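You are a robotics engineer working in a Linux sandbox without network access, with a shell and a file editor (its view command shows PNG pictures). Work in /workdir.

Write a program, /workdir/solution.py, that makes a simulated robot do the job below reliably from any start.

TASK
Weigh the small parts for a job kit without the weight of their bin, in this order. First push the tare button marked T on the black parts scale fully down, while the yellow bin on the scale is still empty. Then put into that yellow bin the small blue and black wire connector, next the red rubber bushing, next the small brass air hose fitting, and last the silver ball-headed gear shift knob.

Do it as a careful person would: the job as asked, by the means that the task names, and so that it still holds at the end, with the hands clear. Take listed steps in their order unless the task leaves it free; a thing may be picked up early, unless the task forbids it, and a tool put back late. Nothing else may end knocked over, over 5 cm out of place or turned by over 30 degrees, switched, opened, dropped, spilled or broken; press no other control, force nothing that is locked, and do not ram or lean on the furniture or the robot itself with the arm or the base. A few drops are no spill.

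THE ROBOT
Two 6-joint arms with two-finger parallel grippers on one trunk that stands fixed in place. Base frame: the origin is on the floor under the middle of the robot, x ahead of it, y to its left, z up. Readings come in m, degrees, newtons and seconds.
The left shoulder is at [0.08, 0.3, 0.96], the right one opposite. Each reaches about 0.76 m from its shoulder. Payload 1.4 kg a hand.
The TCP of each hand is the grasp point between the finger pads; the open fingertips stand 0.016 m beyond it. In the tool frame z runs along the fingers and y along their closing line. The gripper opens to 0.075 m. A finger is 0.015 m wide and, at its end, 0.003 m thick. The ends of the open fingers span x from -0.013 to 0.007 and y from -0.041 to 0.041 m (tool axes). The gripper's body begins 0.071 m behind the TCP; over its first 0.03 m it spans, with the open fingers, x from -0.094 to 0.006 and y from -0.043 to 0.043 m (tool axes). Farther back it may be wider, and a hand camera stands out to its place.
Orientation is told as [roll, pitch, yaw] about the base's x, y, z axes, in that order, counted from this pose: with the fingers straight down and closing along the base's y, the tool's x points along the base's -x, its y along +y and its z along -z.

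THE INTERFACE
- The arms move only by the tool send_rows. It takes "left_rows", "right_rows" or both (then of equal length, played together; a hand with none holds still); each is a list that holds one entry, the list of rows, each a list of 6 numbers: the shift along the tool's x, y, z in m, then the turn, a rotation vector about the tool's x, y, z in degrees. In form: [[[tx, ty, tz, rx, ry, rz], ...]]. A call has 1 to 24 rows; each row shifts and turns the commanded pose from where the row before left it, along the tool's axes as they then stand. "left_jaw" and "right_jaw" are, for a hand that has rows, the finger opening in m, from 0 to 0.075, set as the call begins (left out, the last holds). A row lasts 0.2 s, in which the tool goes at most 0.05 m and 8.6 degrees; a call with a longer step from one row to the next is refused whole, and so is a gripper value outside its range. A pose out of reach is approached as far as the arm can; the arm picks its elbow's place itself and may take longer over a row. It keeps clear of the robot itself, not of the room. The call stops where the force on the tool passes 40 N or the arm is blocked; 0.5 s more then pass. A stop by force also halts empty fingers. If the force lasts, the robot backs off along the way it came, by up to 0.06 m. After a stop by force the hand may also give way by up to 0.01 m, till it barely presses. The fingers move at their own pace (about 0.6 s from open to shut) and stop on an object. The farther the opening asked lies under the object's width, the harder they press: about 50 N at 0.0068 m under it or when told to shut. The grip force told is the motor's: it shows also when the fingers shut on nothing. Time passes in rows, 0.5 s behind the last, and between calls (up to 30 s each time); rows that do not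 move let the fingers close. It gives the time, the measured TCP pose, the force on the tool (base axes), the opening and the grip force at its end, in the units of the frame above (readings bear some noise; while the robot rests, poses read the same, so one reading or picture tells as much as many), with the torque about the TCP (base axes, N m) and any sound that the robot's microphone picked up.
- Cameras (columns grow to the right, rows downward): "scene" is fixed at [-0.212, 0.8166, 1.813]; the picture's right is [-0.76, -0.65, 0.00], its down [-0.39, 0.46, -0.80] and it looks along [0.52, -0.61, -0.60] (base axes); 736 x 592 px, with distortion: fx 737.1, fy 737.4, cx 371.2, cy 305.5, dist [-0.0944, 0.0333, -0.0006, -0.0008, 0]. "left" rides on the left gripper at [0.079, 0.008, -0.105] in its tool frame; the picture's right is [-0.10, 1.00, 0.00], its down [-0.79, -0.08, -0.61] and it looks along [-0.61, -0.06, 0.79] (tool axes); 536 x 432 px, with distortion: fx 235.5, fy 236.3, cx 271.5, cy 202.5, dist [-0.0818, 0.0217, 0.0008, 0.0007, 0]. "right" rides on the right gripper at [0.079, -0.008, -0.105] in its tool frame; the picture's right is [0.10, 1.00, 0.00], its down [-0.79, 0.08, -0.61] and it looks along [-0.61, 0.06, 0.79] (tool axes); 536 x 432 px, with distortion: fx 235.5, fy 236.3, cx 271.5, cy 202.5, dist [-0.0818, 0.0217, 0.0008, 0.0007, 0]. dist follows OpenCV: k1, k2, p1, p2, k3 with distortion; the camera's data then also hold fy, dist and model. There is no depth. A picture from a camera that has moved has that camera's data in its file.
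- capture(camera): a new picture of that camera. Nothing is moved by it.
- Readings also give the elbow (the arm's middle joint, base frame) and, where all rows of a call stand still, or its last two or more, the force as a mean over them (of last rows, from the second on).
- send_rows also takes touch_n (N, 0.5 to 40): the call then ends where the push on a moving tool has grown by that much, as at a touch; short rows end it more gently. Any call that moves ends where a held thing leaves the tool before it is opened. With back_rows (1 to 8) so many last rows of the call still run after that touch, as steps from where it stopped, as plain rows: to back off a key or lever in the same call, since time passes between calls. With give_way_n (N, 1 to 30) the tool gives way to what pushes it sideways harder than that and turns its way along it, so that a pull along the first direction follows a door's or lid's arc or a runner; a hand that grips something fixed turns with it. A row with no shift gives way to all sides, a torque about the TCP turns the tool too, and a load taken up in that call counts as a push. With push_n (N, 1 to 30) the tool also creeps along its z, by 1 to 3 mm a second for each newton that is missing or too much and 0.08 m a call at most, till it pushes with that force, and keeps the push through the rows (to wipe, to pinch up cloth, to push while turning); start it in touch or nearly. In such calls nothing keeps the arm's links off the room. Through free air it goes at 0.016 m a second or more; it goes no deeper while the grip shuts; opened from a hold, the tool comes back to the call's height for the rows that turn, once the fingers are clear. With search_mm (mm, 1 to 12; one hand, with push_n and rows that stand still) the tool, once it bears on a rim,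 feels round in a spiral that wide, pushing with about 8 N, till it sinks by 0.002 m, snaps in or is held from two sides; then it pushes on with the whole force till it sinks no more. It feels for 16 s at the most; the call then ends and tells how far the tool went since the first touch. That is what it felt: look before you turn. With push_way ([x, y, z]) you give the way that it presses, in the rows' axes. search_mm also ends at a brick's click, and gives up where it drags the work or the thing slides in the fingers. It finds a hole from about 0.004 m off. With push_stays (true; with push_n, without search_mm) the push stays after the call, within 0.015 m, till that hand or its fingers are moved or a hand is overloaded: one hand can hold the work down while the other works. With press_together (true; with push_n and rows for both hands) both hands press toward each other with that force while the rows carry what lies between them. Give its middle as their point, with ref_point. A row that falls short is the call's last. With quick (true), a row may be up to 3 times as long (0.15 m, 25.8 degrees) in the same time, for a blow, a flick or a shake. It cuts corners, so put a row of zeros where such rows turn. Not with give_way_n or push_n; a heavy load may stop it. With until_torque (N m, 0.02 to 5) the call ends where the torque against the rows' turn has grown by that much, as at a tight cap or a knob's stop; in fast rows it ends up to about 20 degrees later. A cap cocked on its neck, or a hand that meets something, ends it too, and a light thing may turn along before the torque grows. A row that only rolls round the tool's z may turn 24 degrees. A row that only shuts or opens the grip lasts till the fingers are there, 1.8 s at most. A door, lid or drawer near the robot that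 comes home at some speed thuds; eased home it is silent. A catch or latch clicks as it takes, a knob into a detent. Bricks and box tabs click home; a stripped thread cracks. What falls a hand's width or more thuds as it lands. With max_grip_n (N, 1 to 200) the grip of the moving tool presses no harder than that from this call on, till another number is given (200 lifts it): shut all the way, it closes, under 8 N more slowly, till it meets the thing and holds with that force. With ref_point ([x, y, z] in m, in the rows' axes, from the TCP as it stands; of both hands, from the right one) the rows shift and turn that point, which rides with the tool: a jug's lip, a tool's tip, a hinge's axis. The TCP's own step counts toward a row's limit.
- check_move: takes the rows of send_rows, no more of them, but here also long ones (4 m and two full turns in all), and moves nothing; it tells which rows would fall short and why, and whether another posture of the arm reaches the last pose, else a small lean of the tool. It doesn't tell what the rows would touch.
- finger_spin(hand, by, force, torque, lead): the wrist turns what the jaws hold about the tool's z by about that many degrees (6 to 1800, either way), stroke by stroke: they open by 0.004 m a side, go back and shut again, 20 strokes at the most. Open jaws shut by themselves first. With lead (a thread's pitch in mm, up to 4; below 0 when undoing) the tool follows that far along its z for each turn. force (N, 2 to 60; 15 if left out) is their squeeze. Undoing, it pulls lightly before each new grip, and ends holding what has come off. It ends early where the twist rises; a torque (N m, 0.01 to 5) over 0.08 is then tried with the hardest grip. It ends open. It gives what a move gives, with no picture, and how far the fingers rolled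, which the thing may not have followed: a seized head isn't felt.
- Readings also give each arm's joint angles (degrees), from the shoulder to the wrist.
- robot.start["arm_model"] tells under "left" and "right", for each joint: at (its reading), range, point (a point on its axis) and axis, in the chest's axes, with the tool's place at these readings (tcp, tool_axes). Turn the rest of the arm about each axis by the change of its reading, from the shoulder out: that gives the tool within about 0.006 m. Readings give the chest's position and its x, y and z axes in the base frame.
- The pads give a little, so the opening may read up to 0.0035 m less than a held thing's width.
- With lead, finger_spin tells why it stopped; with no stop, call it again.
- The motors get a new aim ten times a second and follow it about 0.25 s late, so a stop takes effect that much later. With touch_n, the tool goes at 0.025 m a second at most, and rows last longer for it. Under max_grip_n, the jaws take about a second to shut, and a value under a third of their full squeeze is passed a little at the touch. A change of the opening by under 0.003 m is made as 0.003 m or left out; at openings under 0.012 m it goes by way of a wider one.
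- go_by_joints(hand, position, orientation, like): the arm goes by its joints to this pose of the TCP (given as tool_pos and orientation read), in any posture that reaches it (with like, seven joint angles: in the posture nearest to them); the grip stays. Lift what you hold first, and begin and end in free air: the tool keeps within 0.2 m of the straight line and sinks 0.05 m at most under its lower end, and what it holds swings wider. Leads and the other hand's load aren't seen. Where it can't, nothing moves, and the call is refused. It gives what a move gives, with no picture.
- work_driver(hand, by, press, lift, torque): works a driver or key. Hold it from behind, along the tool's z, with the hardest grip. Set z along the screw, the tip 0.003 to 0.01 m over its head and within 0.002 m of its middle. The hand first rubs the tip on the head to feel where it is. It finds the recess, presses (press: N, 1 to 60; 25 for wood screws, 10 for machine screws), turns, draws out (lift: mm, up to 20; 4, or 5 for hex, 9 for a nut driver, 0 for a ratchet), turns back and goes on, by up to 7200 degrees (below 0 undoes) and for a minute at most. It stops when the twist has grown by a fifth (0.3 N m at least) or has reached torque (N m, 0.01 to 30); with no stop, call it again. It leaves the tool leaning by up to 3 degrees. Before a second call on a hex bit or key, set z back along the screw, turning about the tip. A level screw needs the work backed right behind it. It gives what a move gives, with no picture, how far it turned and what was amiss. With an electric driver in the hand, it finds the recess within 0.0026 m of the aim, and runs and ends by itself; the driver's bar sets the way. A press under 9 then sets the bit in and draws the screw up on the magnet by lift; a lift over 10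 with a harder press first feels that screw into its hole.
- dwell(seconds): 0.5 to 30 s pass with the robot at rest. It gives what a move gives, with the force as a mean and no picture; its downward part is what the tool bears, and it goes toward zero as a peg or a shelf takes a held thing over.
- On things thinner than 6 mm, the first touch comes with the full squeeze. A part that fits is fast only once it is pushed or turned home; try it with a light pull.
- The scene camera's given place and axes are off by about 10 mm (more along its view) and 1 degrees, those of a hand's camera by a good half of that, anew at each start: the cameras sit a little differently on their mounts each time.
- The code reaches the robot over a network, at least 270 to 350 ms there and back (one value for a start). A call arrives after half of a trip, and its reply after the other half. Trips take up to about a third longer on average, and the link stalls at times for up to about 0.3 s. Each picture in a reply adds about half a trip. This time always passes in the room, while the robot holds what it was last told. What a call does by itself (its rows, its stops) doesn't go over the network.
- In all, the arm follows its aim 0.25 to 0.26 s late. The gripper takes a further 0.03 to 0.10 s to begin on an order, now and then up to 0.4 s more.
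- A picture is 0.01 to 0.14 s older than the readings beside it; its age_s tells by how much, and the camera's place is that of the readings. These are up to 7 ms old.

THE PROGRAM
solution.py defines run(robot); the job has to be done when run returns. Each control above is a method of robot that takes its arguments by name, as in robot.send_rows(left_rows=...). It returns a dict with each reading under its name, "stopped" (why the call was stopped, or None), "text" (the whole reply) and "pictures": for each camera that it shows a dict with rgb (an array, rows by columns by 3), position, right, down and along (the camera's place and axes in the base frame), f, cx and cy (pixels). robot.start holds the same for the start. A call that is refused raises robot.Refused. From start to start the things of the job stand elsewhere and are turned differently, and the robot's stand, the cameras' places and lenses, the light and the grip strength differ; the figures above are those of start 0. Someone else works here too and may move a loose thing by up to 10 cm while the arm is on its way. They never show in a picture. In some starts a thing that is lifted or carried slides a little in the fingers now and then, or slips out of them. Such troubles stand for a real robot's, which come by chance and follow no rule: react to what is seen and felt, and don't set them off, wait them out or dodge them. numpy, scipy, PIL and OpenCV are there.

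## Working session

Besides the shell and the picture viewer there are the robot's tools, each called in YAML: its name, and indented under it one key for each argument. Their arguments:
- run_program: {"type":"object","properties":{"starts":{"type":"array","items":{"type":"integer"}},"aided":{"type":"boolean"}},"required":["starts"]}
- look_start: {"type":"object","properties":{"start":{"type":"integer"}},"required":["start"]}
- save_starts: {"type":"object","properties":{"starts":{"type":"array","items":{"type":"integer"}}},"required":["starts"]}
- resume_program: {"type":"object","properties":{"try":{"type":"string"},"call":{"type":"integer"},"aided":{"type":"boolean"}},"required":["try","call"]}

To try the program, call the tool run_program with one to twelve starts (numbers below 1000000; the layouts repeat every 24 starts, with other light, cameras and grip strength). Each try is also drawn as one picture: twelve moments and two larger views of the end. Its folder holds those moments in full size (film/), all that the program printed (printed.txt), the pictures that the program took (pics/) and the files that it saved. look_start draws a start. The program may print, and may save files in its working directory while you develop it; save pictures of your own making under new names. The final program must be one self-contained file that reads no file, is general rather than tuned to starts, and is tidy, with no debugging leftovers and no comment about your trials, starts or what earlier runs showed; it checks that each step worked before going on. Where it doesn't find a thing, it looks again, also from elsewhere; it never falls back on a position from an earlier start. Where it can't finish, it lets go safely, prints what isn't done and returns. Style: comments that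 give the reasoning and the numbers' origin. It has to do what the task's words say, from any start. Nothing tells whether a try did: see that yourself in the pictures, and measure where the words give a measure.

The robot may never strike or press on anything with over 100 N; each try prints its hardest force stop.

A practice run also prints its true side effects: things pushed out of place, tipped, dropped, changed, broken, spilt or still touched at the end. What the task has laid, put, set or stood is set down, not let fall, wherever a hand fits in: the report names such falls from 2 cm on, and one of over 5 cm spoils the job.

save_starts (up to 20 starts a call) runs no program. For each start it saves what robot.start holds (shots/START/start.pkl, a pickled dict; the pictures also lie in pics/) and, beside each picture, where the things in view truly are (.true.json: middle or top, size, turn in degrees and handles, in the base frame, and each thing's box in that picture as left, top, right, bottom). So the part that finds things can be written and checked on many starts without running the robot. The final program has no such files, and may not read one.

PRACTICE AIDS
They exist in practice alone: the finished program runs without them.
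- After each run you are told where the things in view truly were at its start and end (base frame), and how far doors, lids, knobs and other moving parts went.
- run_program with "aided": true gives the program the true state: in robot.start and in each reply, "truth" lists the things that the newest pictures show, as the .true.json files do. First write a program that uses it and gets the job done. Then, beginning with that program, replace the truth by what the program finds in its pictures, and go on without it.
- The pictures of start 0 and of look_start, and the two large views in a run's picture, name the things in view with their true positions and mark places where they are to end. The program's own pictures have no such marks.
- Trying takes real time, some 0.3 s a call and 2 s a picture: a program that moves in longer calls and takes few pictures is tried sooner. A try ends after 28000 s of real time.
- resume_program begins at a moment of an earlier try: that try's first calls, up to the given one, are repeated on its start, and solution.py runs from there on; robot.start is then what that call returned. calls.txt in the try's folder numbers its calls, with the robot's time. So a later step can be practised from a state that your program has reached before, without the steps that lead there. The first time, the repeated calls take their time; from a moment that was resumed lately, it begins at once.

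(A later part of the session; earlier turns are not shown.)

```bash
cd /workdir; cat src/00_head.py src/10_geometry.py src/20_arm_model.py src/40_parts.py
```

```text
"""Tare the parts scale, then put four small parts into its yellow bin, in order.

The arms are soft and their readings are off by degrees, so nothing is done by
dead reckoning: the bin serves as a landmark for both hand cameras, each part is
matched with a simple model of its shape, and grasps and releases are searched
against a height map so that the hand sets each part down low inside the bin.
Lengths are in metres and in the base frame unless said otherwise.
"""
from collections import namedtuple
from contextlib import suppress
from dataclasses import dataclass
from functools import cached_property, partial
from itertools import chain, product

import cv2
import numpy as np
from scipy import ndimage
from scipy.optimize import least_squares, minimize
from scipy.spatial import ConvexHull
from scipy.spatial.transform import Rotation

# ------------------------------------------------------------------ geometry

# Tool axes with the fingers straight down, from which orientations are told.
FINGERS_DOWN = np.diag([-1.0, 1.0, -1.0])
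UP = np.array([0.0, 0.0, 1.0])


def turn(vector):
    """Rotation matrix of a rotation vector in radians."""
    return cv2.Rodrigues(np.asarray(vector, float))[0]


def turn_vector(matrix):
    return Rotation.from_matrix(matrix).as_rotvec()


def pose(rotation, position):
    result = np.eye(4)
    result[:3, :3], result[:3, 3] = rotation, position
    return result


def flat_pose(x, y, z, yaw):
    return pose(turn([0, 0, yaw]), [x, y, z])


def shifted(frame, shift):
    return pose(frame[:3, :3], frame[:3, 3] + shift)


def nudged(frame, twist):
    """A frame shifted by twist[:3] and turned in place by twist[3:]."""
    return pose(turn(twist[3:]) @ frame[:3, :3], frame[:3, 3] + twist[:3])


def twist_between(start, end):
    return np.r_[end[:3, 3] - start[:3, 3],
                 turn_vector(end[:3, :3] @ start[:3, :3].T)]


def out_of(frame, points):
    """Points given in a frame, expressed in that frame's parent."""
    return np.asarray(points, float) @ frame[:3, :3].T + frame[:3, 3]


def into(frame, points):
    return (np.asarray(points, float) - frame[:3, 3]) @ frame[:3, :3]


def unit(vectors):
    return vectors / (np.linalg.norm(vectors, axis=-1, keepdims=True) + 1e-12)


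def grid(*axes):
    return np.stack(np.meshgrid(*axes, indexing="ij"), -1).reshape(-1, len(axes))


def hand_axes(heading, tilt, roll):
    """Tool axes, from degrees: the fingers lean by tilt from straight down
    toward the compass heading, and the hand is rolled about them."""
    heading, tilt, roll = np.radians([heading, tilt, roll])
    return (turn([0, 0, heading]) @ turn([0, -tilt, 0]) @ FINGERS_DOWN
            @ turn([0, 0, roll]))


class Picture:
    """A picture with its lens; frame is the camera's pose."""

    def __init__(self, data):
        self.rgb = np.ascontiguousarray(data["rgb"], dtype=np.uint8)
        self.size = np.array(self.rgb.shape[1::-1])
        self.focal = np.array([data["f"], data.get("fy", data["f"])])
        self.centre = np.array([data["cx"], data["cy"]])
        self.dist = np.array(data.get("dist", np.zeros(5)), float)
        axes = np.c_[data["right"], data["down"], data["along"]]
        self.frame = pose(Rotation.from_matrix(axes).as_matrix(), data["position"])
        self.hidden = np.zeros(self.rgb.shape[:2], np.uint8)  # by the hand

    def pixels(self, local):
        """Pixels of points given in the camera's own frame."""
        flat = local[..., :2] / np.maximum(local[..., 2:], 1e-3)
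        x, y = np.moveaxis(np.clip(flat, -3, 3), -1, 0)
        k1, k2, p1, p2, k3 = self.dist
        r2 = x * x + y * y
        radial = 1 + r2 * (k1 + r2 * (k2 + r2 * k3))
        bent = np.stack([x * radial + 2 * p1 * x * y + p2 * (r2 + 2 * x * x),
                         y * radial + 2 * p2 * x * y + p1 * (r2 + 2 * y * y)], -1)
        return bent * self.focal + self.centre

    def project(self, points):
        return self.pixels(into(self.frame, points))

    def rays(self, pixels):
        lens = np.array([[self.focal[0], 0, self.centre[0]],
                         [0, self.focal[1], self.centre[1]], [0, 0, 1]])
        flat = cv2.undistortPoints(np.asarray(pixels, float).reshape(-1, 1, 2),
                                   lens, self.dist)[:, 0]
        return unit(np.c_[flat, np.ones(len(flat))]) @ self.frame[:3, :3].T

    def on_level(self, pixels, height):
        """Where the pixels' rays meet a level plane."""
        rays, eye = self.rays(pixels), self.frame[:3, 3]
        return eye + rays * (height - eye[2]) / np.minimum(rays[:, 2:], -1e-3)

    def shows(self, pixels, border=2):
        inside = np.all((pixels > border) & (pixels < self.size - 1 - border), -1)
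        return inside & (sample(self.hidden, pixels, order=0) == 0)


def sample(image, pixels, order=1):
    return ndimage.map_coordinates(image, [pixels[..., 1], pixels[..., 0]],
                                   order=order, mode="nearest")


def find_edges(image, pixels, normals, reach, outermost=False):
    """Offset and size of the steepest fall of an image along each normal. Where
    outermost is set, a fall does not count if the image rises again beyond it."""
    steps = np.arange(-reach - 1, reach + 1.01, 0.25)
    profile = sample(image, pixels[:, None] + steps[:, None] * normals[:, None])
    profile = np.where(np.reshape(outermost, (-1, 1)),
                       np.maximum.accumulate(profile[:, ::-1], 1)[:, ::-1], profile)
    fall = ndimage.gaussian_filter1d(profile[:, :-8] - profile[:, 8:], 2, axis=1)
    best = fall.argmax(1)
    inner = (best > 0) & (best < fall.shape[1] - 1)
    return steps[4:-4][best], fall.max(1) * inner


def slopes(function, values, step=1e-5):
    """A function's value and its Jacobian (last axis) by finite differences."""
    here = function(values)
    return here, np.stack([(function(values + step * axis) - here) / step
                           for axis in np.eye(len(values))], -1)


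def climb(function, start, steps):
    """A local maximum, as (value, place)."""
    fit = minimize(lambda trial: -function(start + trial * steps), np.zeros(len(steps)),
                   method="Nelder-Mead", options={
                       "initial_simplex": np.eye(len(steps) + 1, len(steps), -1),
                       "xatol": 0.1, "fatol": 0.003})
    return -fit.fun, start + fit.x * steps

# ------------------------------------------------------------ the arm's build

class Chain:
    """Closed-form kinematics, with lengths and ranges from the arm model.

    A vertical axis turns a plane that holds three parallel joints; the last two
    axes meet in one point of that plane, the wrist.
    """

    def __init__(self, start, side):
        model, real = start["arm_model"][side], [0, 1, 3, 4, 5, 6]
        chest = np.array(start["chest position"])
        points = np.array(model["point"])[real] + chest
        axes = unit(np.array(model["axis"])[real])
        tool = pose(np.array(model["tool_axes"]).T, np.array(model["tcp"]) + chest)
        wrist = points[5] + axes[5] * ((points[4] - points[5]) @ axes[5])
        self.root = np.r_[points[0][:2], points[1][2]]
        self.lengths = np.linalg.norm(
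            np.diff([self.root, *points[1:4], wrist], axis=0), axis=1)
        self.wrist = into(tool, wrist)
        angles, _, own_axes = self.solve(tool[:3, :3], tool[:3, 3])
        sense = np.sign((own_axes * axes).sum(1))[:, None]
        room = np.array(model["range"])[real] - np.array(model["at"])[real, None]
        self.limits = np.sort(angles[:, None] + sense * room, axis=1)
        # A nearly straight elbow gains no reach and moves in jerks.
        self.limits[2, 0] = 14

    def solve(self, rotation, position):
        """Joint angles (degrees), points and axes for one or many tool poses."""
        offset, upper, fore, link = self.lengths
        wrist = position + rotation @ self.wrist
        outward = unit((wrist - self.root) * [1, 1, 0])
        across = np.cross(UP, outward)
        shoulder = self.root + offset * outward
        fingers = np.broadcast_to(rotation[..., 2], wrist.shape)
        aside = (fingers * across).sum(-1)
        link_way = unit(fingers - aside[..., None] * across)
        knuckle = wrist - link * link_way

        def lean(way):
            return np.arctan2((way * outward).sum(-1), way[..., 2])

        span = np.linalg.norm(knuckle - shoulder, axis=-1)
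        bend = np.arccos(np.clip((span ** 2 - upper ** 2 - fore ** 2)
                                 / (2 * upper * fore), -1, 1))
        raised = lean(knuckle - shoulder) - np.arctan2(
            fore * np.sin(bend), upper + fore * np.cos(bend))
        elbow = shoulder + upper * (np.sin(raised)[..., None] * outward
                                    + np.cos(raised)[..., None] * UP)
        pitch = (lean(link_way) - raised - bend + np.pi) % (2 * np.pi) - np.pi
        hinge = np.cross(across, link_way)
        roll = np.arctan2(-(rotation[..., 1] * hinge).sum(-1),
                          (rotation[..., 0] * hinge).sum(-1))
        angles = [np.arctan2(outward[..., 1], outward[..., 0]), raised, bend,
                  pitch, np.arcsin(aside), roll]
        return (np.degrees(np.stack(angles, -1)),
                np.stack([shoulder - offset * outward, shoulder, elbow, knuckle,
                          wrist, wrist], -2),
                np.stack([np.cross(outward, across), across, across, across,
                          -hinge, fingers], -2))

    def angles(self, tool):
        return self.solve(tool[:3, :3], tool[:3, 3])[0]

    def forward(self, angles):
        """The tool's pose at these joint angles."""
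        swing, raised, bend, pitch, aside, roll = np.radians(angles)
        leans = np.r_[np.pi / 2, np.cumsum([raised, bend, pitch])]
        wrist = [self.lengths @ np.sin(leans), 0, self.lengths @ np.cos(leans)]
        rotation = (turn([0, 0, swing]) @ turn([0, leans[-1], 0])
                    @ turn([-aside, 0, 0]) @ turn([0, 0, roll]))
        return pose(rotation, self.root + turn([0, 0, swing]) @ wrist - rotation @ self.wrist)

    def lifted(self, tool, height):
        """The pose raised by the shoulder alone. The bench is at shoulder height,
        so this goes almost straight up, and it never leaves the arm's reach."""
        angles, points, _ = self.solve(tool[:3, :3], tool[:3, 3])
        angles[1] -= np.degrees(height / np.linalg.norm((tool[:3, 3] - points[1])[:2]))
        return self.forward(angles)

    def room(self, rotation, position):
        """Degrees left to the nearest joint limit; below 0 is out of reach."""
        angles = self.solve(rotation, position)[0]
        return np.minimum(angles - self.limits[:, 0],
                          self.limits[:, 1] - angles).min(-1)


FULLY_OPEN = 0.075
FINGERTIP = np.array([0.0, 0.0, 0.016])
# Straight stretches of a finger's outline as the hand camera sees it, measured
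# in its pictures: (x, distance from the pad, z) in tool axes at both ends, and
# whether the free side lies away from (+1) or toward (-1) the other finger.
FINGER_EDGES = [((0.006, 0.0030, 0.013), (0.006, 0.0066, -0.007), 1),
                ((0.006, 0.0085, -0.015), (0.006, 0.0210, -0.045), 1),
                ((-0.013, 0.0, 0.006), (-0.040, 0.0016, -0.024), -1)]
# Cross sections of the wedge-shaped finger: z, least x, greatest x, thickness.
FINGER_SECTIONS = np.array([[-0.071, -0.080, 0.007, 0.024],
                            [-0.050, -0.064, 0.007, 0.023],
                            [-0.011, -0.028, 0.007, 0.007],
                            [0.010, -0.010, 0.007, 0.0035],
                            [0.016, -0.005, 0.004, 0.002]])


def finger_points(opening, sign, levels, across=2):
    """Points on both faces of one finger, in tool axes."""
    points = []
    for z in levels:
        low, high, thick = (np.interp(z, FINGER_SECTIONS[:, 0], column)
                            for column in FINGER_SECTIONS.T[1:])
        points.append(grid(np.linspace(low, high, across),
                           sign * (opening / 2 + np.array([0, thick])), [z]))
    return np.concatenate(points)


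def hand_silhouette(picture, mount, opening):
    """Mask of the pixels that the hand covers in its own camera."""
    mask = np.zeros_like(picture.hidden)
    pieces = [finger_points(opening, sign, FINGER_SECTIONS[k:k + 2, 0])
              for sign in (-1, 1) for k in range(len(FINGER_SECTIONS) - 1)]
    pieces.append(grid([-0.09, 0.007], [-0.05, 0.05], [-0.056, -0.2]))
    for piece in pieces:
        corners = picture.pixels(into(mount, piece)).round().astype(np.int32)
        cv2.fillConvexPoly(mask, cv2.convexHull(corners), 1)
    return cv2.dilate(mask, np.ones((5, 5), np.uint8))


def finger_outline(picture, mount, opening):
    """Points of FINGER_EDGES, their pixels and normals toward the free side."""
    points, normals = [], []
    for sign in (-1, 1):
        for first, last, free in FINGER_EDGES:
            line = (np.linspace(first, last, 12) + [0, opening / 2, 0]) * [1, sign, 1]
            along = np.gradient(picture.pixels(into(mount, line)), axis=0)
            normal = unit(along[:, ::-1] * [1, -1])
            points.append(line)
            normals.append(normal * np.sign(normal[:, :1]) * sign * free)
    points = np.concatenate(points)
    return points, picture.pixels(into(mount, points)), np.concatenate(normals)


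def fit_mount(told, shots):
    """The camera's true pose in the tool frame, from (picture, opening) pairs
    that show the dark fingers before something brighter. Also gives the share of
    the outline that was found."""
    darkness = [-picture.rgb.max(2).astype(np.float32) for picture, _ in shots]
    # The mount is off by about 6 mm, so three times that is searched.
    shifts = grid(*[np.arange(-0.018, 0.0181, 0.002)] * 3)
    score = 0
    for (picture, opening), dark in zip(shots, darkness):
        points, _, normals = finger_outline(picture, told, opening)
        pixels = picture.pixels(into(told, points - shifts[:, None]))
        step = sample(dark, pixels - 3 * normals) - sample(dark, pixels + 3 * normals)
        score = score + np.clip(step, -40, 40).mean(1)
    twist = np.r_[shifts[score.argmax()], 0, 0, 0]
    spread = np.array([0.006] * 3 + [0.007] * 3)
    for reach in (6, 3, 2):
        found = []
        for (picture, opening), dark in zip(shots, darkness):
            points, pixels, normals = finger_outline(picture, nudged(told, twist), opening)
            offset, fall = find_edges(dark, pixels, normals, reach)
            sure = fall > 15
            found.append((picture, points[sure], normals[sure],
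                          (pixels + offset[:, None] * normals)[sure]))

        def misses(trial, found=found):
            mount = nudged(told, trial)
            return np.concatenate(
                [((picture.pixels(into(mount, points)) - seen) * normals).sum(1)
                 for picture, points, normals, seen in found] + [0.4 * trial / spread])

        fit = least_squares(misses, twist, loss="cauchy", f_scale=reach / 4, x_scale=spread)
        twist = fit.x
    share = (np.abs(fit.fun[:-6]) < 1).sum() / (len(points) * len(shots))
    return nudged(told, twist), share

# ----------------------------------------------------------------- the parts

def block(xs, ys, zs):
    return grid(*(np.linspace(low, high, 2 + int((high - low) / 0.009))
                  for low, high in (xs, ys, zs)))


def rod(*rings):
    """Points of a round body, from (x, z, diameter) of its level cross sections."""
    angles = np.linspace(0, 2 * np.pi, 12, endpoint=False)
    return np.concatenate([np.c_[x + width / 2 * np.cos(angles), width / 2 * np.sin(angles),
                                 np.full(12, z)] for x, z, width in rings])


# A grip: the point between the pads, the part's width there, and a price for
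# being less secure. The jaws close along `along` (flat faces) or square to
# `around` (round bodies); a ball has neither.
Grip = namedtuple("Grip", "point width price along around", defaults=(0.0, None, None))


@dataclass(eq=False)
class Kind:
    """What is known of one part, in its own frame; z = 0 is its underside."""

    name: str
    pieces: list  # convex, each as a cloud of points
    rests: list  # the ways it can lie, as rotation vectors in degrees
    grips: list
    low_middle: float  # height of its middle when it lies
    spot: float  # its preferred place along the bin
    sure: float  # a match that other things on the bench hardly reach
    coloured: int = 2  # so many pieces, from the first, show its colour
    gap: int = 1  # mm; highlights and holes up to this size count as coloured
    halo: int = 30  # mm; its colour within this distance speaks against a match
    pivot: tuple = None  # the point by which it is found; else its middle

    def __post_init__(self):
        self.body = np.concatenate(self.pieces)
        self.middle = (self.body.min(0) + self.body.max(0)) / 2
        self.pivot = self.middle if self.pivot is None else np.array(self.pivot)


X_AXIS, Y_AXIS, Z_AXIS = np.eye(3)
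BALL_RADIUS, BALL_HEIGHT, STEM_END = 0.016, 0.018, 0.056

# Sizes were measured in calibrated hand-camera pictures.
# The spots fill the bin from the back, so that the hand which comes in over the
# low front never has to pass over a part.
CONNECTOR = Kind(
    "wire connector",
    pieces=[block((-0.0255, -0.001), (-0.0085, 0.0085), (0, 0.011)),
            rod((0.018, 0.013, 0.0075), (0.020, 0.023, 0.0075), (0.022, 0.033, 0.0075)),
            block((-0.001, 0.023), (-0.01, 0.01), (0, 0.013))],
    rests=[(0, 0, 0), (90, 0, 0), (-90, 0, 0), (0, 155, 0)],
    grips=[Grip((0.004, 0, 0.007), 0.020, along=Y_AXIS),
           Grip((-0.001, 0, 0.007), 0.049, 0.6, along=X_AXIS),
           Grip((0.002, 0, 0.007), 0.013, 0.3, along=Z_AXIS),
           Grip((0.0205, 0, 0.025), 0.008, 1.2, around=Z_AXIS)],
    low_middle=0.012, spot=-0.06, sure=0.58)
BUSHING = Kind(
    "rubber bushing",
    pieces=[rod((0, 0, 0.016), (0, 0, 0.037), (0, 0.004, 0.037)),
            rod((0, 0.004, 0.032), (0, 0.015, 0.032), (0, 0.027, 0.032), (0, 0.027, 0.016))],
    rests=[(0, 0, 0), (180, 0, 0), (0, 96, 0)],
    grips=[Grip((0, 0, 0.015), 0.033, around=Z_AXIS),
           Grip((0, 0, 0.021), 0.033, 0.3, around=Z_AXIS),
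           Grip((0, 0, 0.0135), 0.027, 0.1, along=Z_AXIS)],
    low_middle=0.0135, spot=-0.025, sure=0.78, gap=17)
FITTING = Kind(
    "air fitting",
    pieces=[rod((0, 0, 0.0175), (0, 0.010, 0.0175)),
            rod((0, 0.010, 0.012), (0, 0.020, 0.012), (0, 0.030, 0.0105), (0, 0.038, 0.008))],
    rests=[(0, 0, 0), (0, 97, 0)],
    grips=[Grip((0, 0, 0.017), 0.012, around=Z_AXIS),
           Grip((0, 0, 0.026), 0.011, 0.4, around=Z_AXIS)],
    low_middle=0.012, spot=0.015, sure=0.73, gap=7, halo=10)
KNOB = Kind(
    "shift knob",
    pieces=[rod(*[(0, BALL_HEIGHT + BALL_RADIUS * np.sin(angle), 2 * BALL_RADIUS * np.cos(angle))
                  for angle in np.radians([-75, -40, 0, 40, 75])]),
            block((0.015, STEM_END), (-0.004, 0.004), (0.003, 0.017)),
            block((-0.01, 0.01), (-0.01, 0.01), (0, 0.003))],
    rests=[(0, 0, 0), (80, 0, 0), (-80, 0, 0)],
    grips=[Grip((0, 0, BALL_HEIGHT), 2 * BALL_RADIUS)],
    low_middle=0.015, spot=0.055, sure=0.68, pivot=(0, 0, BALL_HEIGHT))
JOB_ORDER = [CONNECTOR, BUSHING, FITTING, KNOB]
```

```bash
cd /workdir; cat src/60_planning.py
```

```text
# ------------------------------------------------------------------- planning

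# The camera's housing meets a level top 0.016 to 0.018 m below the lens.
CAMERA_RADIUS = 0.018


class Terrain:
    """Height map of the bench, the scale, the bin and the given parts, with the
    area that is known to be clear: from the robot up to the given spots."""

    CELL, CORNER, SHAPE = 0.002, np.array([-0.2, -1.0]), (700, 1000)

    def __init__(self, bin_frame, parts, clear_spots):
        self.bin_frame, self.parts, self.clear_spots = bin_frame, list(parts), clear_spots
        self.swollen = {}
        self.height = np.full(self.SHAPE, BENCH, np.float32)
        x, y = grid(np.arange(*SCALE_X, 0.001), np.arange(-0.1, 0.1, 0.001)).T
        inset = np.minimum(BIN_HALF_WIDTH - abs(x), BIN_HALF_LENGTH - abs(y))
        z = np.select([inset > BIN_WALL, inset > 0, abs(y) < SCALE_Y[1]],
                      [BIN_WALL, rim_height(y), 0], -1)
        self.add(out_of(bin_frame, np.c_[x, y, z]))
        for kind, frame in self.parts:
            for piece in kind.pieces:
                # Lines between all pairs of its points fill a convex piece.
                pairs = out_of(frame, piece)
                self.add(np.linspace(pairs[:, None], pairs[None], 9).reshape(-1, 3))

    def without(self, kind):
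        return Terrain(self.bin_frame, [part for part in self.parts if part[0] is not kind],
                       self.clear_spots)

    @cached_property
    def beyond(self):
        """Each cell's distance from the clear area. There is a hand's width beside
        a part, and more toward the robot, but things may overhang just past it."""
        edge = out_of(self.bin_frame, [SCALE_X[0] - 0.01, 0, 0])[0]
        spots = np.r_[self.clear_spots, out_of(self.bin_frame, BIN_CORNERS)][:, :2]
        depth = spots[:, :1] - edge
        corners = np.concatenate([spots + way for sign in (-1, 1) for way in (
            [0.008, sign * 0.045], depth * [-1, sign * 0.35] + [0, sign * 0.045])])
        unknown = np.ones(self.SHAPE, np.uint8)
        unknown[:round((edge - self.CORNER[0]) / self.CELL)] = 0
        cv2.fillConvexPoly(unknown, cv2.convexHull(
            np.rint((corners - self.CORNER)[:, ::-1] / self.CELL).astype(np.int32)), 0)
        return cv2.distanceTransform(unknown, cv2.DIST_L2, 5).reshape(-1) * self.CELL

    def trespass(self, points):
        """How far the points (last axis but one) reach out of the clear area."""
        return self.beyond.take(self.cells(points), mode="clip").max(-1)

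    def cells(self, points):
        cell = np.rint((points[..., :2] - self.CORNER) / self.CELL).astype(np.int32)
        return cell[..., 0] * self.SHAPE[1] + cell[..., 1]

    def add(self, points):
        np.maximum.at(self.height.reshape(-1), self.cells(points), points[:, 2])

    def sunk(self, points, margin):
        """How far the deepest point (last axis but one) lies under the top of
        anything within the margin beside it."""
        if margin not in self.swollen:
            size = 2 * round(margin / self.CELL) + 1
            disc = cv2.getStructuringElement(cv2.MORPH_ELLIPSE, (size, size))
            self.swollen[margin] = cv2.dilate(self.height, disc).reshape(-1)
        tops = self.swollen[margin].take(self.cells(points), mode="clip")
        return (tops - points[..., 2]).max(-1)


def hand_points(opening, lens):
    """Points on fingers, gripper body, camera and its stalk, in tool axes; close
    enough together that a wall with its margins cannot pass between them."""
    levels = np.r_[0.016, 0.013, np.arange(0.010, -0.072, -0.008)]
    shell = block((-0.094, 0.007), (-0.048, 0.048), (-0.10, -0.071))
    on_edge = ((shell == shell.min(0)) | (shell == shell.max(0))).sum(1) >= 2
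    ball = BALL_DIRECTIONS * CAMERA_RADIUS + lens
    stalk = np.linspace([0, 0, -0.115], lens + [0.008, 0, -0.008], 10)
    return np.concatenate([finger_points(opening, sign, levels, 3) for sign in (-1, 1)]
                          + [shell[on_edge], ball, stalk]).astype(np.float32)


BALL_DIRECTIONS = unit(np.delete(grid(*[[-1, 0, 1]] * 3), 13, 0))


class Attitudes:
    """A fan of hand orientations for working near one place.

    The arm reaches the bench only with the fingers leaning outward, by up to 60
    degrees, and the camera then hangs under the hand; so every grasp and every
    release is found by search. Each orientation is held both as it will be read
    (for the reach) and as it will truly be (for everything else).
    """

    def __init__(self, pose_filter, place, headings, tilts, rolls):
        self.chain = pose_filter.chain
        outward = place - self.chain.root
        bearing = np.degrees(np.arctan2(outward[1], outward[0]))
        angles = grid(bearing + np.asarray(headings), tilts, rolls)
        read = np.tile(pose(np.eye(3), place), (len(angles), 1, 1))
        read[:, :3, :3] = (Rotation.from_euler("ZY", angles[:, :2] * [1, -1], degrees=True)
                           * Rotation.from_matrix(FINGERS_DOWN)
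                           * Rotation.from_euler("Z", angles[:, 2:], degrees=True)).as_matrix()
        twist = pose_filter.effects(read) @ pose_filter.state
        self.read, self.shift = read[:, :3, :3], twist[:, :3]
        self.true = Rotation.from_rotvec(twist[:, 3:]).as_matrix() @ self.read
        self.veer, self.tilt, self.roll = abs(angles[:, 0] - bearing), angles[:, 1], angles[:, 2]

    def room(self, index, tcp):
        return self.chain.room(self.read[index], tcp - self.shift[index])

    def points(self, index, tcp, local):
        return (local @ self.true[index].swapaxes(-1, -2).astype(np.float32)
                + tcp[..., None, :].astype(np.float32))


def room_price(room):
    """Near a joint's limit there is little left for the last corrections."""
    return np.where(room < 4, np.inf, np.clip(18 - room, 0, None) / 20)


Grasp = namedtuple("Grasp", "price tool width opening")


def plan_grasps(hand, kind, frame, terrain):
    """Collision-free grasps of a part, cheapest first and unlike each other."""
    fan = Attitudes(hand.filter, out_of(frame, kind.middle), np.arange(-72, 73, 8),
                    np.arange(6, 68, 3), np.arange(-96, 97, 8))
    closing = fan.true[:, :, 1]
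    slant = np.degrees(np.arcsin(abs(closing[:, 2])))
    found = []
    for grip in kind.grips:
        skew = np.zeros(len(slant))
        if grip.along is not None:
            skew = np.degrees(np.arccos(np.minimum(abs(closing @ frame[:3, :3] @ grip.along), 1)))
        if grip.around is not None:
            skew = np.degrees(np.arcsin(abs(closing @ frame[:3, :3] @ grip.around)))
        index = np.flatnonzero((skew < 20) & (slant < 25))
        base = (grip.price + (skew / 14) ** 2 + (slant / 16) ** 2 + (fan.veer / 60) ** 2
                + (fan.tilt / 70) ** 2)
        # 12 mm of air on either side of the part, or 6 mm where it is tight; the
        # part sits on the pads' middle line, at the TCP or nearer the tips.
        for (air, air_price), (seat, seat_price) in product(
                [(0.012, 0), (0.006, 0.8)],
                [((-0.004, 0, 0.001), 0), ((-0.002, 0, 0.006), 0.2), ((0, 0, 0.010), 0.7)]):
            opening = min(grip.width + 2 * air, FULLY_OPEN)
            tcp = out_of(frame, grip.point) - fan.true[index] @ seat
            near = fan.room(index, tcp) > 4
            tried, tcp = index[near], tcp[near]
            points = fan.points(tried, tcp, hand_points(opening, hand.lens))
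            # The hand keeps 2.5 mm over what is under it; up to 4 mm of that
            # may be won by gripping higher.
            rise = np.clip(terrain.sunk(points, 0.002) + 0.0025, 0, None)
            tcp = tcp + rise[:, None] * UP
            tight = terrain.sunk(points, 0.006) > rise + 0.002
            price = (base[tried] + air_price + seat_price + rise / 0.004 + 0.5 * tight
                     + room_price(fan.room(tried, tcp))
                     + (terrain.trespass(points[:, ::3]) / 0.014) ** 2)
            found += [Grasp(price[k], pose(fan.true[tried[k]], tcp[k]), grip.width, opening)
                      for k in np.argsort(price + 1e3 * (rise > 0.004))[:150]
                      if rise[k] <= 0.004 and np.isfinite(price[k])]
    chosen = []
    for grasp in sorted(found, key=lambda grasp: grasp.price):
        if len(chosen) == 30 or chosen and grasp.price > chosen[0].price + 3:
            break
        # Unlike: turned by some 15 degrees or shifted by 4 mm.
        if all(np.abs((grasp.tool - other.tool)[:3] / [0.25, 0.25, 0.25, 0.004]).max() > 1
               for other in chosen):
            chosen.append(grasp)
    return chosen


Release = namedtuple("Release", "price tool fall")
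# The jaws open by this much to let go; more would only need room in the bin.
LET_GO = 0.012


class ReleasePlanner:
    """Where and how one hand can let a part go low inside the bin."""

    def __init__(self, hand, terrain, width):
        self.terrain = terrain
        spots = out_of(terrain.bin_frame, grid(
            np.arange(-0.04, 0.041, 0.008), np.arange(-0.075, 0.076, 0.01), [0.025]))
        self.fan = fan = Attitudes(hand.filter, spots.mean(0), np.arange(-48, 49, 12),
                                   np.arange(8, 73, 4), np.arange(-108, 109, 12))
        shape = hand_points(width + LET_GO, hand.lens)
        rows = []
        for k in range(len(fan.true)):
            tcp = spots[fan.room(k, spots - 0.01 * UP) > 4]
            # The camera alone rules out most, and is quickly tested.
            tcp = tcp[terrain.sunk(fan.points(k, tcp, shape[-36:]), 0.004) < 0.035]
            points = fan.points(k, tcp, shape)
            lowest = tcp[:, 2] + terrain.sunk(points, 0.004) + 0.003
            roomy = tcp[:, 2] + terrain.sunk(points, 0.010) + 0.003
            rows.append(np.c_[np.full(len(tcp), k), tcp[:, :2], lowest, roomy][
                lowest < BIN_FLOOR + 0.06])
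        rows = np.concatenate(rows)
        self.index, self.tcp, self.roomy = rows[:, 0].astype(int), rows[:, 1:4], rows[:, 4]

    def best(self, kind, held):
        """The cheapest release of a part whose pose in the tool frame is held."""
        if len(self.index) == 0:
            return None
        points = self.fan.points(self.index, self.tcp, out_of(held, kind.body).astype(np.float32))
        rise = np.clip(self.terrain.sunk(points, 0.006) + 0.001, 0, None)
        tcp = self.tcp + rise[:, None] * UP
        turned = self.fan.true[self.index]
        centre = into(self.terrain.bin_frame, tcp + turned @ out_of(held, kind.middle))
        fall = centre[:, 2] - BIN_WALL - kind.low_middle
        extent = abs(into(self.terrain.bin_frame, points)[..., :2]).max(1)
        inside = np.all(extent < np.array([BIN_HALF_WIDTH, BIN_HALF_LENGTH]) - 0.006, 1)
        tight = (np.clip(self.roomy - tcp[:, 2], 0, 0.01)
                 + np.clip(self.terrain.sunk(points, 0.012) - rise, 0, 0.01))
        # A fall of 2 cm is no longer setting down, hence the steep rise toward it.
        # Lying too far to the front takes room from the parts that follow.
        ahead = centre[:, 1] - kind.spot
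        price = ((np.clip(fall, 0, None) / 0.011) ** 2 + tight / 0.012
                 + np.maximum(ahead / 0.025, -ahead / 0.08) + abs(centre[:, 0]) / 0.1
                 + (self.fan.veer[self.index] / 60) ** 2 + (self.fan.roll[self.index] / 150) ** 2
                 + room_price(self.fan.room(self.index, tcp)) + np.where(inside, 0, np.inf))
        k = price.argmin()
        return Release(price[k], pose(turned[k], tcp[k]), fall[k]) if price[k] < np.inf else None


def plan_transfer(hand, kind, frame, terrain, failed):
    """The grasp that is cheapest together with the release it allows, or None.
    Grasps turned much like one of the failed ones cost more."""
    emptied, planners = terrain.without(kind), {}
    best, least = None, np.inf
    for grasp in plan_grasps(hand, kind, frame, terrain):
        price = grasp.price + 2 * sum(
            np.linalg.norm(twist_between(grasp.tool, other.tool)[3:]) < 0.35 for other in failed)
        if price >= least:
            continue
        if grasp.width not in planners:
            planners[grasp.width] = ReleasePlanner(hand, emptied, grasp.width)
        release = planners[grasp.width].best(kind, np.linalg.inv(grasp.tool) @ frame)
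        if release and price + release.price < least:
            least = price + release.price
            best = grasp._replace(price=least)
    return best


def plan_press(hand, button, terrain):
    """The most upright pose with the shut fingertips on the button, or None."""
    fan = Attitudes(hand.filter, button, np.arange(-24, 25, 8), np.arange(10, 61, 3),
                    np.arange(-48, 49, 12))
    index = np.arange(len(fan.true))
    tcp = button - fan.true @ FINGERTIP
    shape = hand_points(0, hand.lens)
    behind_tips = fan.points(index, tcp, shape[shape[:, 2] < -0.01])
    price = (fan.tilt / 30 + (fan.veer / 30) ** 2 + (fan.roll / 40) ** 2
             + room_price(fan.room(index, tcp))
             + np.where(terrain.sunk(behind_tips, 0.012) < -0.008, 0, np.inf))
    k = price.argmin()
    return pose(fan.true[k], tcp[k]) if price[k] < np.inf else None


def plan_view(hand, targets, terrain):
    """The pose from which the hand's camera sees most of the target points."""
    centre = targets.mean(0)
    fan = Attitudes(hand.filter, centre, np.arange(-30, 31, 15), np.arange(20, 61, 10),
                    np.arange(-100, 101, 25))
    places = centre + grid(np.arange(-0.24, 0.03, 0.03), np.arange(-0.18, 0.19, 0.03),
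                           [0.12, 0.15, 0.18, 0.21])
    shape = hand_points(FULLY_OPEN, hand.lens)[::4]
    best, least = None, np.inf
    for k, axes in enumerate(fan.true):
        tcp = places[fan.room(k, places) > 10]
        points = fan.points(k, tcp, shape)
        tcp = tcp[(terrain.sunk(points, 0.02) < -0.025) & (terrain.trespass(points) < 0.01)]
        eyes = (tcp + axes @ hand.lens)[:, None]
        seen = hand.blank.shows(hand.blank.pixels((targets - eyes) @ axes @ hand.mount[:3, :3]), 15)
        seen &= ~behind_bin(terrain.bin_frame, eyes, targets)
        # Among equals, the steeper and the less twisted view is taken.
        price = (unit(centre - eyes[:, 0])[:, 2] / 4 - seen.mean(1)
                 + (fan.roll[k] / 400) ** 2 + (fan.veer[k] / 200) ** 2)
        if len(price) and price.min() < least:
            best, least = pose(axes, tcp[price.argmin()]), price.min()
    return best
```

```bash
cd /workdir; cat src/70_hand.py src/80_job.py
```

```text
# -------------------------------------------------------------------- a hand

# In free air the tool trails its command by less than this, so no more is made
# up for. Staying still higher above it means that the hand bears on something.
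MOST_LAG = np.r_[[0.015] * 3, np.radians([2.0] * 3)]
RESTING_LAG = 0.02


class Interrupted(Exception):
    """A step went wrong; the caller backs off, looks and tries again."""


class Hand:
    """One arm with its gripper and camera."""

    def __init__(self, robot, side):
        self.robot, self.side, self.reply = robot, side, robot.start
        self.sign = 1 if side == "left" else -1
        self.chain = Chain(robot.start, side)
        self.command = self.read
        # The first picture stands for the camera when a view is planned.
        self.blank = Picture(robot.start["pictures"][side])
        self.told = np.linalg.inv(self.read) @ self.blank.frame
        self.blank.hidden = hand_silhouette(self.blank, self.told, FULLY_OPEN)
        self.mount, self.filter = self.told, None
        self.cargo = np.zeros((0, 3))  # points of the held part, in tool axes
        self.last_held_at = None

    @property
    def read(self):
        turned = Rotation.from_euler("xyz", self.reply[self.side + "_orientation"], degrees=True)
        return pose(turned.as_matrix() @ FINGERS_DOWN, self.reply[self.side + "_tool_pos"])

    @property
    def true(self):
        return self.filter.true(self.read)

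    @property
    def opening(self):
        return self.reply[self.side + "_width"]

    @property
    def lens(self):
        return self.mount[:3, 3]

    @property
    def holding(self):
        # The thinnest place that is gripped reads over 6 mm.
        return len(self.cargo) > 0 and self.opening > 0.003

    def lookout(self, inward):
        """A read pose high over the bench's edge, turned toward the other hand by
        so many degrees, from which the camera sees this side of the bench."""
        bearing = -self.sign * inward
        place = self.chain.root + turn([0, 0, np.radians(bearing)]) @ [0.36, 0, 0]
        return pose(hand_axes(bearing, 33, 0), [*place[:2], BENCH + 0.2])

    def send(self, rows, jaw=None, **options):
        if jaw is not None:
            options[self.side + "_jaw"] = float(np.clip(jaw, 0, FULLY_OPEN))
        try:
            self.reply = self.robot.send_rows(**{self.side + "_rows": [rows]}, **options)
        except self.robot.Refused as refusal:
            self.command = self.read
            raise Interrupted(refusal) from refusal
        if len(self.cargo):
            self.last_held_at = self.true
        if self.reply["stopped"]:
            self.command = self.read
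            raise Interrupted(self.reply["stopped"])

    def set_jaws(self, opening, **options):
        self.send([[0.0] * 6], opening, **options)

    def follow(self, path, pace=0.03, jaw=None):
        """Command the poses one after the other; pace is in metres per row."""
        rows = []
        for goal in path:
            twist = twist_between(self.command, goal)
            count = 1 + int(max(np.linalg.norm(twist[:3]) / pace,
                                np.degrees(np.linalg.norm(twist[3:])) / 7))
            for _ in range(count):
                to_tool = self.command[:3, :3].T / count
                rows.append([*(to_tool @ twist[:3]).tolist(),
                             *np.degrees(to_tool @ twist[3:]).tolist()])
                self.command = nudged(self.command, twist / count)
        for first in range(0, len(rows), 24):
            self.send(rows[first:first + 24], jaw)

    def snapshot(self):
        """A picture whose pose rests on the readings alone, and those readings."""
        picture = Picture(self.robot.capture(camera=self.side)["pictures"][self.side])
        read = picture.frame @ np.linalg.inv(self.told)
        picture.frame = read @ self.mount
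        picture.hidden = hand_silhouette(picture, self.mount, self.opening)
        cargo = picture.pixels(into(self.mount, self.cargo)).round().astype(np.int32)
        if len(cargo):
            cv2.fillConvexPoly(picture.hidden, cv2.convexHull(cargo), 1)
        return picture, read

    def calibrate(self):
        """Rise from below the bench's top and find how the camera really sits, by
        the outline of the fingers against the wall."""
        self.follow([pose(FINGERS_DOWN, [0.3, 0.3 * self.sign, 1.0])], 0.04, FULLY_OPEN)
        best = 0.5
        for heading in (0, -20, 20):
            self.follow([pose(hand_axes(heading * self.sign, 62, 0),
                              [0.4, 0.3 * self.sign, 1.22])], 0.04)
            mount, share = fit_mount(self.told, [(self.snapshot()[0], self.opening)])
            if share > best:
                self.mount, best = mount, share
            if share > 0.8:
                break

    def look(self):
        """A picture with its true pose; the bin in it, if any, corrects the filter."""
        picture, read = self.snapshot()
        picture.bin_points = self.filter.correct(picture, read, self.mount)
        return picture

    def route(self, goal, terrain, hover, opening):
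        """Poses that lead by the joints to a read pose, and how high above each the
        hand must be to have 2 cm to spare beside and under it."""
        first, last = self.chain.angles(self.command), self.chain.angles(goal)
        steps = [self.chain.forward(angles) for angles in np.linspace(
            first, last, 2 + int(abs(last - first).max() / 2.5))]
        shape = np.r_[hand_points(opening, self.lens), self.cargo]

        def outlines():
            return np.array([out_of(self.filter.true(step), shape) for step in steps])

        # Where the way bulges out of the clear area, the arm is drawn in.
        beyond = terrain.trespass(outlines())
        bulge = np.clip(beyond - np.linspace(beyond[0], beyond[-1], len(steps)), 0, 0.06)
        steps = [shifted(step, -size * unit((step[:3, 3] - self.chain.root) * [1, 1, 0]))
                 for step, size in zip(steps, bulge)]
        need = terrain.sunk(outlines(), 0.02) + 0.02
        need[-1] = max(need[-1], hover)
        # One hump: the hand rises early and comes down late.
        need = ndimage.maximum_filter1d(np.clip(need, 0, None), 7, mode="nearest")
        return steps, np.minimum(np.maximum.accumulate(need),
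                                 np.maximum.accumulate(need[::-1])[::-1])

    def travel(self, goal, terrain, hover=0.0, jaw=None):
        """Go up and across to at least hover above a read pose. Tells how high."""
        steps, heights = self.route(goal, terrain, hover, max(self.opening, jaw or 0))
        path = [self.chain.lifted(step, height) for step, height in zip(steps, heights)]
        if heights[0] > 0.005:
            self.follow(path[:1], 0.015)
        self.follow(path[2:-1:2] + path[-1:], jaw=jaw)
        return heights[-1]

    def lower(self, goal, height):
        """Come down to a height above a true pose. The soft joints trail their
        command by up to a centimetre, but steadily while the way stays the same,
        so the present lag is added."""
        wanted = self.chain.lifted(self.filter.to_read(goal), height)
        lag = np.clip(twist_between(self.read, self.command), -MOST_LAG, MOST_LAG)
        self.follow([nudged(wanted, lag)], 0.01)
        if self.read[2, 3] - self.command[2, 3] > RESTING_LAG:
            raise Interrupted("the hand has come to rest on something")

    def rise(self, height):
        self.follow([self.chain.lifted(self.command, height)], 0.015)

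    def let_go(self, opening):
        """Open the jaws so far and rise clear of what they held."""
        self.cargo = self.cargo[:0]
        self.set_jaws(opening)
        self.rise(0.05)

# -------------------------------------------------------------------- the job

class GivenUp(Exception):
    """A step has failed in every way that there is to do it."""


# A sighting may match this much less than a sure one and still be worth a look.
DOUBTFUL = 0.17
# Two sightings this close together are of the same thing, not moved since.
SAME_PLACE = 0.015
# "0 g" is 28 mm wide on the display, and each further digit adds 9 mm.
ZERO_WIDTH = 0.0325
# Pictures of one reading differ by up to 0.2, of two readings by 0.75 or more.
NEW_READING = 0.45
# What is added to the match of a sighting in the bin, on the plate or on the
# bench, by what the scale tells. In the bin's yellow light all parts match less.
NOT_YET_MOVED = {BIN_FLOOR: -np.inf, PLATE: -0.1, BENCH: 0.0}
ON_THE_SCALE = {BIN_FLOOR: 0.12, PLATE: -0.1, BENCH: -0.3}
OFF_THE_SCALE = {BIN_FLOOR: -0.25, PLATE: -0.2, BENCH: 0.0}
ANYWHERE = {BIN_FLOOR: 0.0, PLATE: -0.1, BENCH: 0.0}
# Holds parts of a few dozen grams with much to spare, and only dents the rubber.
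GRIP_FORCE = 30
# In the bin's frame: its floor, the display with the button, and the strip that
# it hides from the robot.
BIN_TARGETS = grid(np.linspace(-0.04, 0.04, 5), np.linspace(-0.075, 0.075, 7), [0.012])
PANEL_TARGETS = grid([-0.12, -0.09], np.linspace(-0.07, 0.04, 5), [0.003])
BEHIND_TARGETS = grid([0.07, 0.10, 0.13], np.linspace(-0.12, 0.12, 7), [0.0])


def apart(kind, first, second):
    return np.linalg.norm(out_of(first, kind.pivot) - out_of(second, kind.pivot))


class Job:
    """The steps of the job and what is known of the bench meanwhile."""

    def __init__(self, robot):
        self.hands = [Hand(robot, side) for side in ("left", "right")]
        self.bin_frame = None
        self.places = {}  # kind: its frame where it was last known to be
        self.pictures = {}  # kind: the picture that showed it there
        self.failures = []  # (kind, frame) where a grasp came to nothing
        self.odds = NOT_YET_MOVED  # for the part whose turn it is
        self.panel = None  # the display without that part
        self.clear_spots = np.zeros((0, 3))  # where parts have surely lain

    def terrain(self):
        return Terrain(self.bin_frame, self.places.items(), self.clear_spots)

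    def nearest_first(self, spot):
        return sorted(self.hands, key=lambda hand: np.linalg.norm(hand.chain.root - spot))

    def park(self, hand):
        if np.abs(hand.command - hand.lookout(0)).max() > 0.01:
            hand.travel(hand.lookout(0), self.terrain(), jaw=FULLY_OPEN)

    def move(self, hand, goal, hover=0.0, jaw=None):
        """Travel to a read pose, once the other hand is out of the way."""
        self.park(self.hands[hand is self.hands[0]])
        return hand.travel(goal, self.terrain(), hover, jaw)

    # ---- looking

    def survey(self):
        """Locate the bin and take a first look at the parts."""
        shots = []
        for hand in self.hands:
            hand.calibrate()
        for inwards in ([22, 0], [35, 10, 0]):
            for hand, inward in product(self.hands, inwards):
                hand.follow([hand.lookout(inward)])
                shots.append((hand, *hand.snapshot()))
            self.bin_frame = locate_bin(shots)
            if self.bin_frame is not None:
                break
        else:
            raise GivenUp("the yellow bin was not found")
        for hand in self.hands:
            hand.filter = PoseFilter(hand.chain, self.bin_frame)
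        for hand, picture, read in shots:
            hand.filter.correct(picture, read, hand.mount)
        # The knob goes first, since its stem may mirror the colour of brass.
        for kind in (KNOB, CONNECTOR, BUSHING, FITTING):
            self.seek(kind, [picture for _, picture, _ in shots], enough=np.inf)

    def look_from(self, hand, goal):
        """A list with the picture from a read pose; empty if the way is barred."""
        try:
            self.move(hand, goal, jaw=FULLY_OPEN)
        except Interrupted:
            self.withdraw()
            return []
        return [hand.look()]

    def view(self, hand, targets):
        """A list with a picture of the target points from close by, if there is one."""
        tool = plan_view(hand, targets, self.terrain())
        return [] if tool is None else self.look_from(hand, hand.filter.to_read(tool))

    def views(self, *regions):
        """Pictures, each taken only when asked for: of each region by the nearer
        hand, then from the lookouts, then of each region by the other hand."""
        for targets in regions:
            yield from self.view(self.nearest_first(targets.mean(0))[0], targets)
        for hand, inward in product(self.hands, [22, 0]):
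            yield from self.look_from(hand, hand.lookout(inward))
        for targets in regions:
            yield from self.view(self.nearest_first(targets.mean(0))[1], targets)

    def credit(self, kind, sighting):
        """By how much a sighting is better than sure, given what else is known."""
        spot = out_of(sighting.frame, kind.pivot)
        level = float(support(self.bin_frame, spot))
        if not at_hand(self.bin_frame, spot):
            return -np.inf
        # A part that is let go in the bin may slide or roll some way.
        expected = kind in self.places and apart(kind, sighting.frame, self.places[kind]) < (
            0.04 if level == BIN_FLOOR else SAME_PLACE)
        taken = any(np.linalg.norm(out_of(frame, other.body) - spot, axis=1).min() < 0.01
                    for other, frame in self.places.items() if other is not kind)
        failures = sum(other is kind and apart(kind, sighting.frame, frame) < SAME_PLACE
                       for other, frame in self.failures)
        return (sighting.match - kind.sure + self.odds[level] + DOUBTFUL * expected
                - 0.2 * taken - 0.08 * failures)

    def seek(self, kind, pictures, enough=0.0):
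        """Go through pictures until one shows the part well enough, and note the
        best sighting. Tells whether there was any worth noting."""
        best, most = None, -DOUBTFUL
        for picture in pictures:
            for sighting in find_part(kind, picture, self.bin_frame):
                credit = self.credit(kind, sighting)
                if credit > most:
                    best, most = (sighting.frame, picture), credit
            if most >= enough:
                break
        if best is not None:
            self.places[kind], self.pictures[kind] = best
            if most >= 0:
                self.clear_spots = np.r_[self.clear_spots, [out_of(best[0], kind.pivot)]]
        return best is not None

    def search(self, kind, pictures=()):
        """Seek a part in these pictures, where it was last known to be, and everywhere."""
        regions = [out_of(self.bin_frame, targets) for targets in (BIN_TARGETS, BEHIND_TARGETS)]
        if kind in self.places:
            spot = out_of(self.places[kind], kind.pivot)
            regions.insert(0, spot + grid([-0.04, 0, 0.04], [-0.04, 0, 0.04], [0]))
        return self.seek(kind, chain(pictures, self.views(*regions)))

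    def locate(self, kind):
        """Find a part's pose from two pictures, the second one from close by."""
        for _ in range(3):
            frame, picture = self.places.get(kind), self.pictures.get(kind)
            if not self.search(kind):
                raise GivenUp(f"the {kind.name} was not found")
            if picture is not None and apart(kind, frame, self.places[kind]) < SAME_PLACE:
                self.places[kind] = fit_part(
                    kind, [picture, self.pictures[kind]],
                    out_of(self.places[kind], kind.pivot), self.bin_frame).frame
                return

    def read_panel(self, pictures=()):
        """The scale's button and display, from these pictures or else from new
        ones; None if they cannot be made out."""
        for picture in chain(pictures, self.views(out_of(self.bin_frame, PANEL_TARGETS))):
            panel = read_scale(picture, self.bin_frame)
            if panel is not None and panel.legible:
                return panel
        return None

    # ---- taring

    def press(self, hand, button, depth):
        tool = plan_press(hand, button, self.terrain())
        if tool is None:
            raise Interrupted("the button is out of reach")
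        self.move(hand, hand.filter.to_read(tool), 0.06, jaw=0.0)
        for height in (0.035, 0.015):
            panel = read_scale(hand.look(), self.bin_frame)
            if panel is not None and np.linalg.norm(panel.button - button) < SAME_PLACE:
                tool, button = shifted(tool, panel.button - button), panel.button
            hand.lower(tool, height)
        hand.lower(tool, 0.006)
        hand.follow([shifted(hand.command, -(0.006 + depth) * UP)], 0.004)

    def tare(self):
        """Push T down to its stop, until the display shows zero."""
        self.panel = self.read_panel()
        # The arm yields 1 mm for each 0.45 N, so aiming 18 mm below the button
        # presses with some 8 N; its stroke is only 2 mm.
        for rank, depth in [(0, 0.018), (0, 0.03), (1, 0.03), (0, 0.05)]:
            if self.panel is None:
                raise GivenUp("the scale's display and T button were not found")
            hand = self.nearest_first(self.panel.button)[rank]
            with suppress(Interrupted):
                self.press(hand, self.panel.button, depth)
            hand.rise(0.05 + depth)
            self.panel = self.read_panel([hand.look()])
            if self.panel is not None and self.panel.text_width < ZERO_WIDTH:
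                return
        raise GivenUp("the display does not go to zero")

    # ---- moving a part

    def choose_grasp(self, kind, failed):
        """The hand and the grasp for a part, or two Nones. The farther hand is asked
        only where the nearer one has no good way."""
        frame, plans = self.places[kind], []
        for hand in self.nearest_first(frame[:3, 3]):
            grasp = plan_transfer(hand, kind, frame, self.terrain(), failed)
            if grasp is not None:
                plans.append((hand, grasp))
                if grasp.price < 9:
                    break
        return min(plans, key=lambda plan: plan[1].price, default=(None, None))

    def grip(self, hand, kind, grasp):
        """Close the jaws on a part. Tells its pose in the tool frame."""
        planned = frame = self.places[kind]
        tool = grasp.tool
        self.move(hand, hand.filter.to_read(tool), 0.06, jaw=grasp.opening)
        for height in (0.06, 0.025):
            hand.lower(tool, height)
            picture, spot = hand.look(), out_of(frame, kind.pivot)
            if (picture.shows(picture.project(spot[None]))[0]
                    and not behind_bin(self.bin_frame, picture.frame[:3, 3], spot)):
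                match, frame = aim_at(kind, picture, frame, self.bin_frame)
                if match < kind.sure - 0.3 or apart(kind, frame, planned) > 0.01:
                    raise Interrupted("the part is no longer where it was seen")
                tool = shifted(grasp.tool, frame[:3, 3] - planned[:3, 3])
        for height in (0.008, 0):
            hand.lower(tool, height)
        hand.set_jaws(0, max_grip_n=GRIP_FORCE)
        held = np.linalg.inv(hand.true) @ frame
        hand.cargo = out_of(held, kind.body)
        if not hand.holding:
            self.failures.append((kind, frame))
            raise Interrupted("the jaws shut on nothing")
        return held

    def set_down(self, hand, tool, width):
        """Carry the held part to a true pose of the tool and let go there."""
        hand.rise(0.04)
        height = self.move(hand, hand.filter.to_read(tool), 0.04)
        hand.look()
        # Coming to rest a little early is no harm: the part then lies on another.
        with suppress(Interrupted):
            for share in (0.8, 0.5, 0.2, 0):
                hand.lower(tool, share * height)
        if not hand.holding or np.linalg.norm((hand.true - tool)[:3, 3]) > 0.02:
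            raise Interrupted("the part has not arrived")
        hand.let_go(width + LET_GO)

    def carry(self, hand, kind, held, width):
        """Take a gripped part to the bin and note where it should now lie. Tells
        whether it was set down there."""
        taken_at = hand.true
        del self.places[kind], self.pictures[kind]
        release = ReleasePlanner(hand, self.terrain(), width).best(kind, held)
        if release is not None:
            with suppress(Interrupted):
                self.set_down(hand, release.tool, width)
                self.places[kind] = shifted(release.tool @ held, -release.fall * UP)
                return True
        if hand.holding:
            with suppress(Interrupted):
                self.set_down(hand, taken_at, width)
        x, y, _ = spot = out_of(hand.last_held_at @ held, kind.pivot)
        hand.let_go(hand.opening + LET_GO * hand.holding)
        self.places[kind] = resting(kind, kind.rests[0], x, y, 0, support(self.bin_frame, spot))
        return False

    def trace(self, hand, kind):
        """Find where a part has ended, with the scale as a witness. Gives the panel."""
        for each in self.hands:
            each.filter.doubt_bin()
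        pictures = self.view(hand, out_of(self.bin_frame, np.r_[BIN_TARGETS, PANEL_TARGETS]))
        panel = self.read_panel(pictures)
        self.odds = ANYWHERE
        if panel is not None and self.panel is not None:
            changed = text_change(self.panel, panel) > NEW_READING
            self.odds = ON_THE_SCALE if changed else OFF_THE_SCALE
        # A part that weighs but does not show lies under the others.
        if not self.search(kind, pictures) and self.odds is not ON_THE_SCALE:
            raise GivenUp(f"the {kind.name} has been lost")
        return panel

    def lies_in_bin(self, kind):
        return in_bin(self.bin_frame, out_of(self.places[kind], kind.pivot))

    def put_in(self, kind):
        """Set a part down in the bin, and see that it lies there. One that has
        fallen in is taken up again and set down, if the hand can get at it."""
        self.odds, failed = NOT_YET_MOVED, []
        for _ in range(7):
            self.locate(kind)
            hand, grasp = self.choose_grasp(kind, failed)
            if grasp is None and self.lies_in_bin(kind):
                break
            if grasp is None:
                self.failures += 2 * [(kind, self.places[kind])]
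                continue
            try:
                held = self.grip(hand, kind, grasp)
            except Interrupted:
                failed.append(grasp)
                hand.let_go(grasp.opening)
                continue
            was_set_down = self.carry(hand, kind, held, max(grasp.width, hand.opening))
            panel = self.trace(hand, kind)
            if was_set_down and self.lies_in_bin(kind):
                self.panel = panel
                return
        if not self.lies_in_bin(kind):
            raise GivenUp(f"the {kind.name} could not be gripped and carried")
        print(f"The {kind.name} slipped and fell into the bin; it was not set down again.")
        self.panel = self.read_panel()

    def withdraw(self):
        """Leave both hands open and clear of everything."""
        for hand in self.hands:
            if hand.filter is not None:
                with suppress(Interrupted):
                    self.park(hand)


def run(robot):
    job = Job(robot)
    steps = [("finding the bin", job.survey), ("taring the scale", job.tare)]
    steps += [(f"putting the {kind.name} in", partial(job.put_in, kind)) for kind in JOB_ORDER]
    try:
        while steps:
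            steps[0][1]()
            del steps[0]
    except (GivenUp, Interrupted) as reason:
        print(f"Stopped, because {reason}. Not done: {', '.join(name for name, _ in steps)}.")
    job.withdraw()
```

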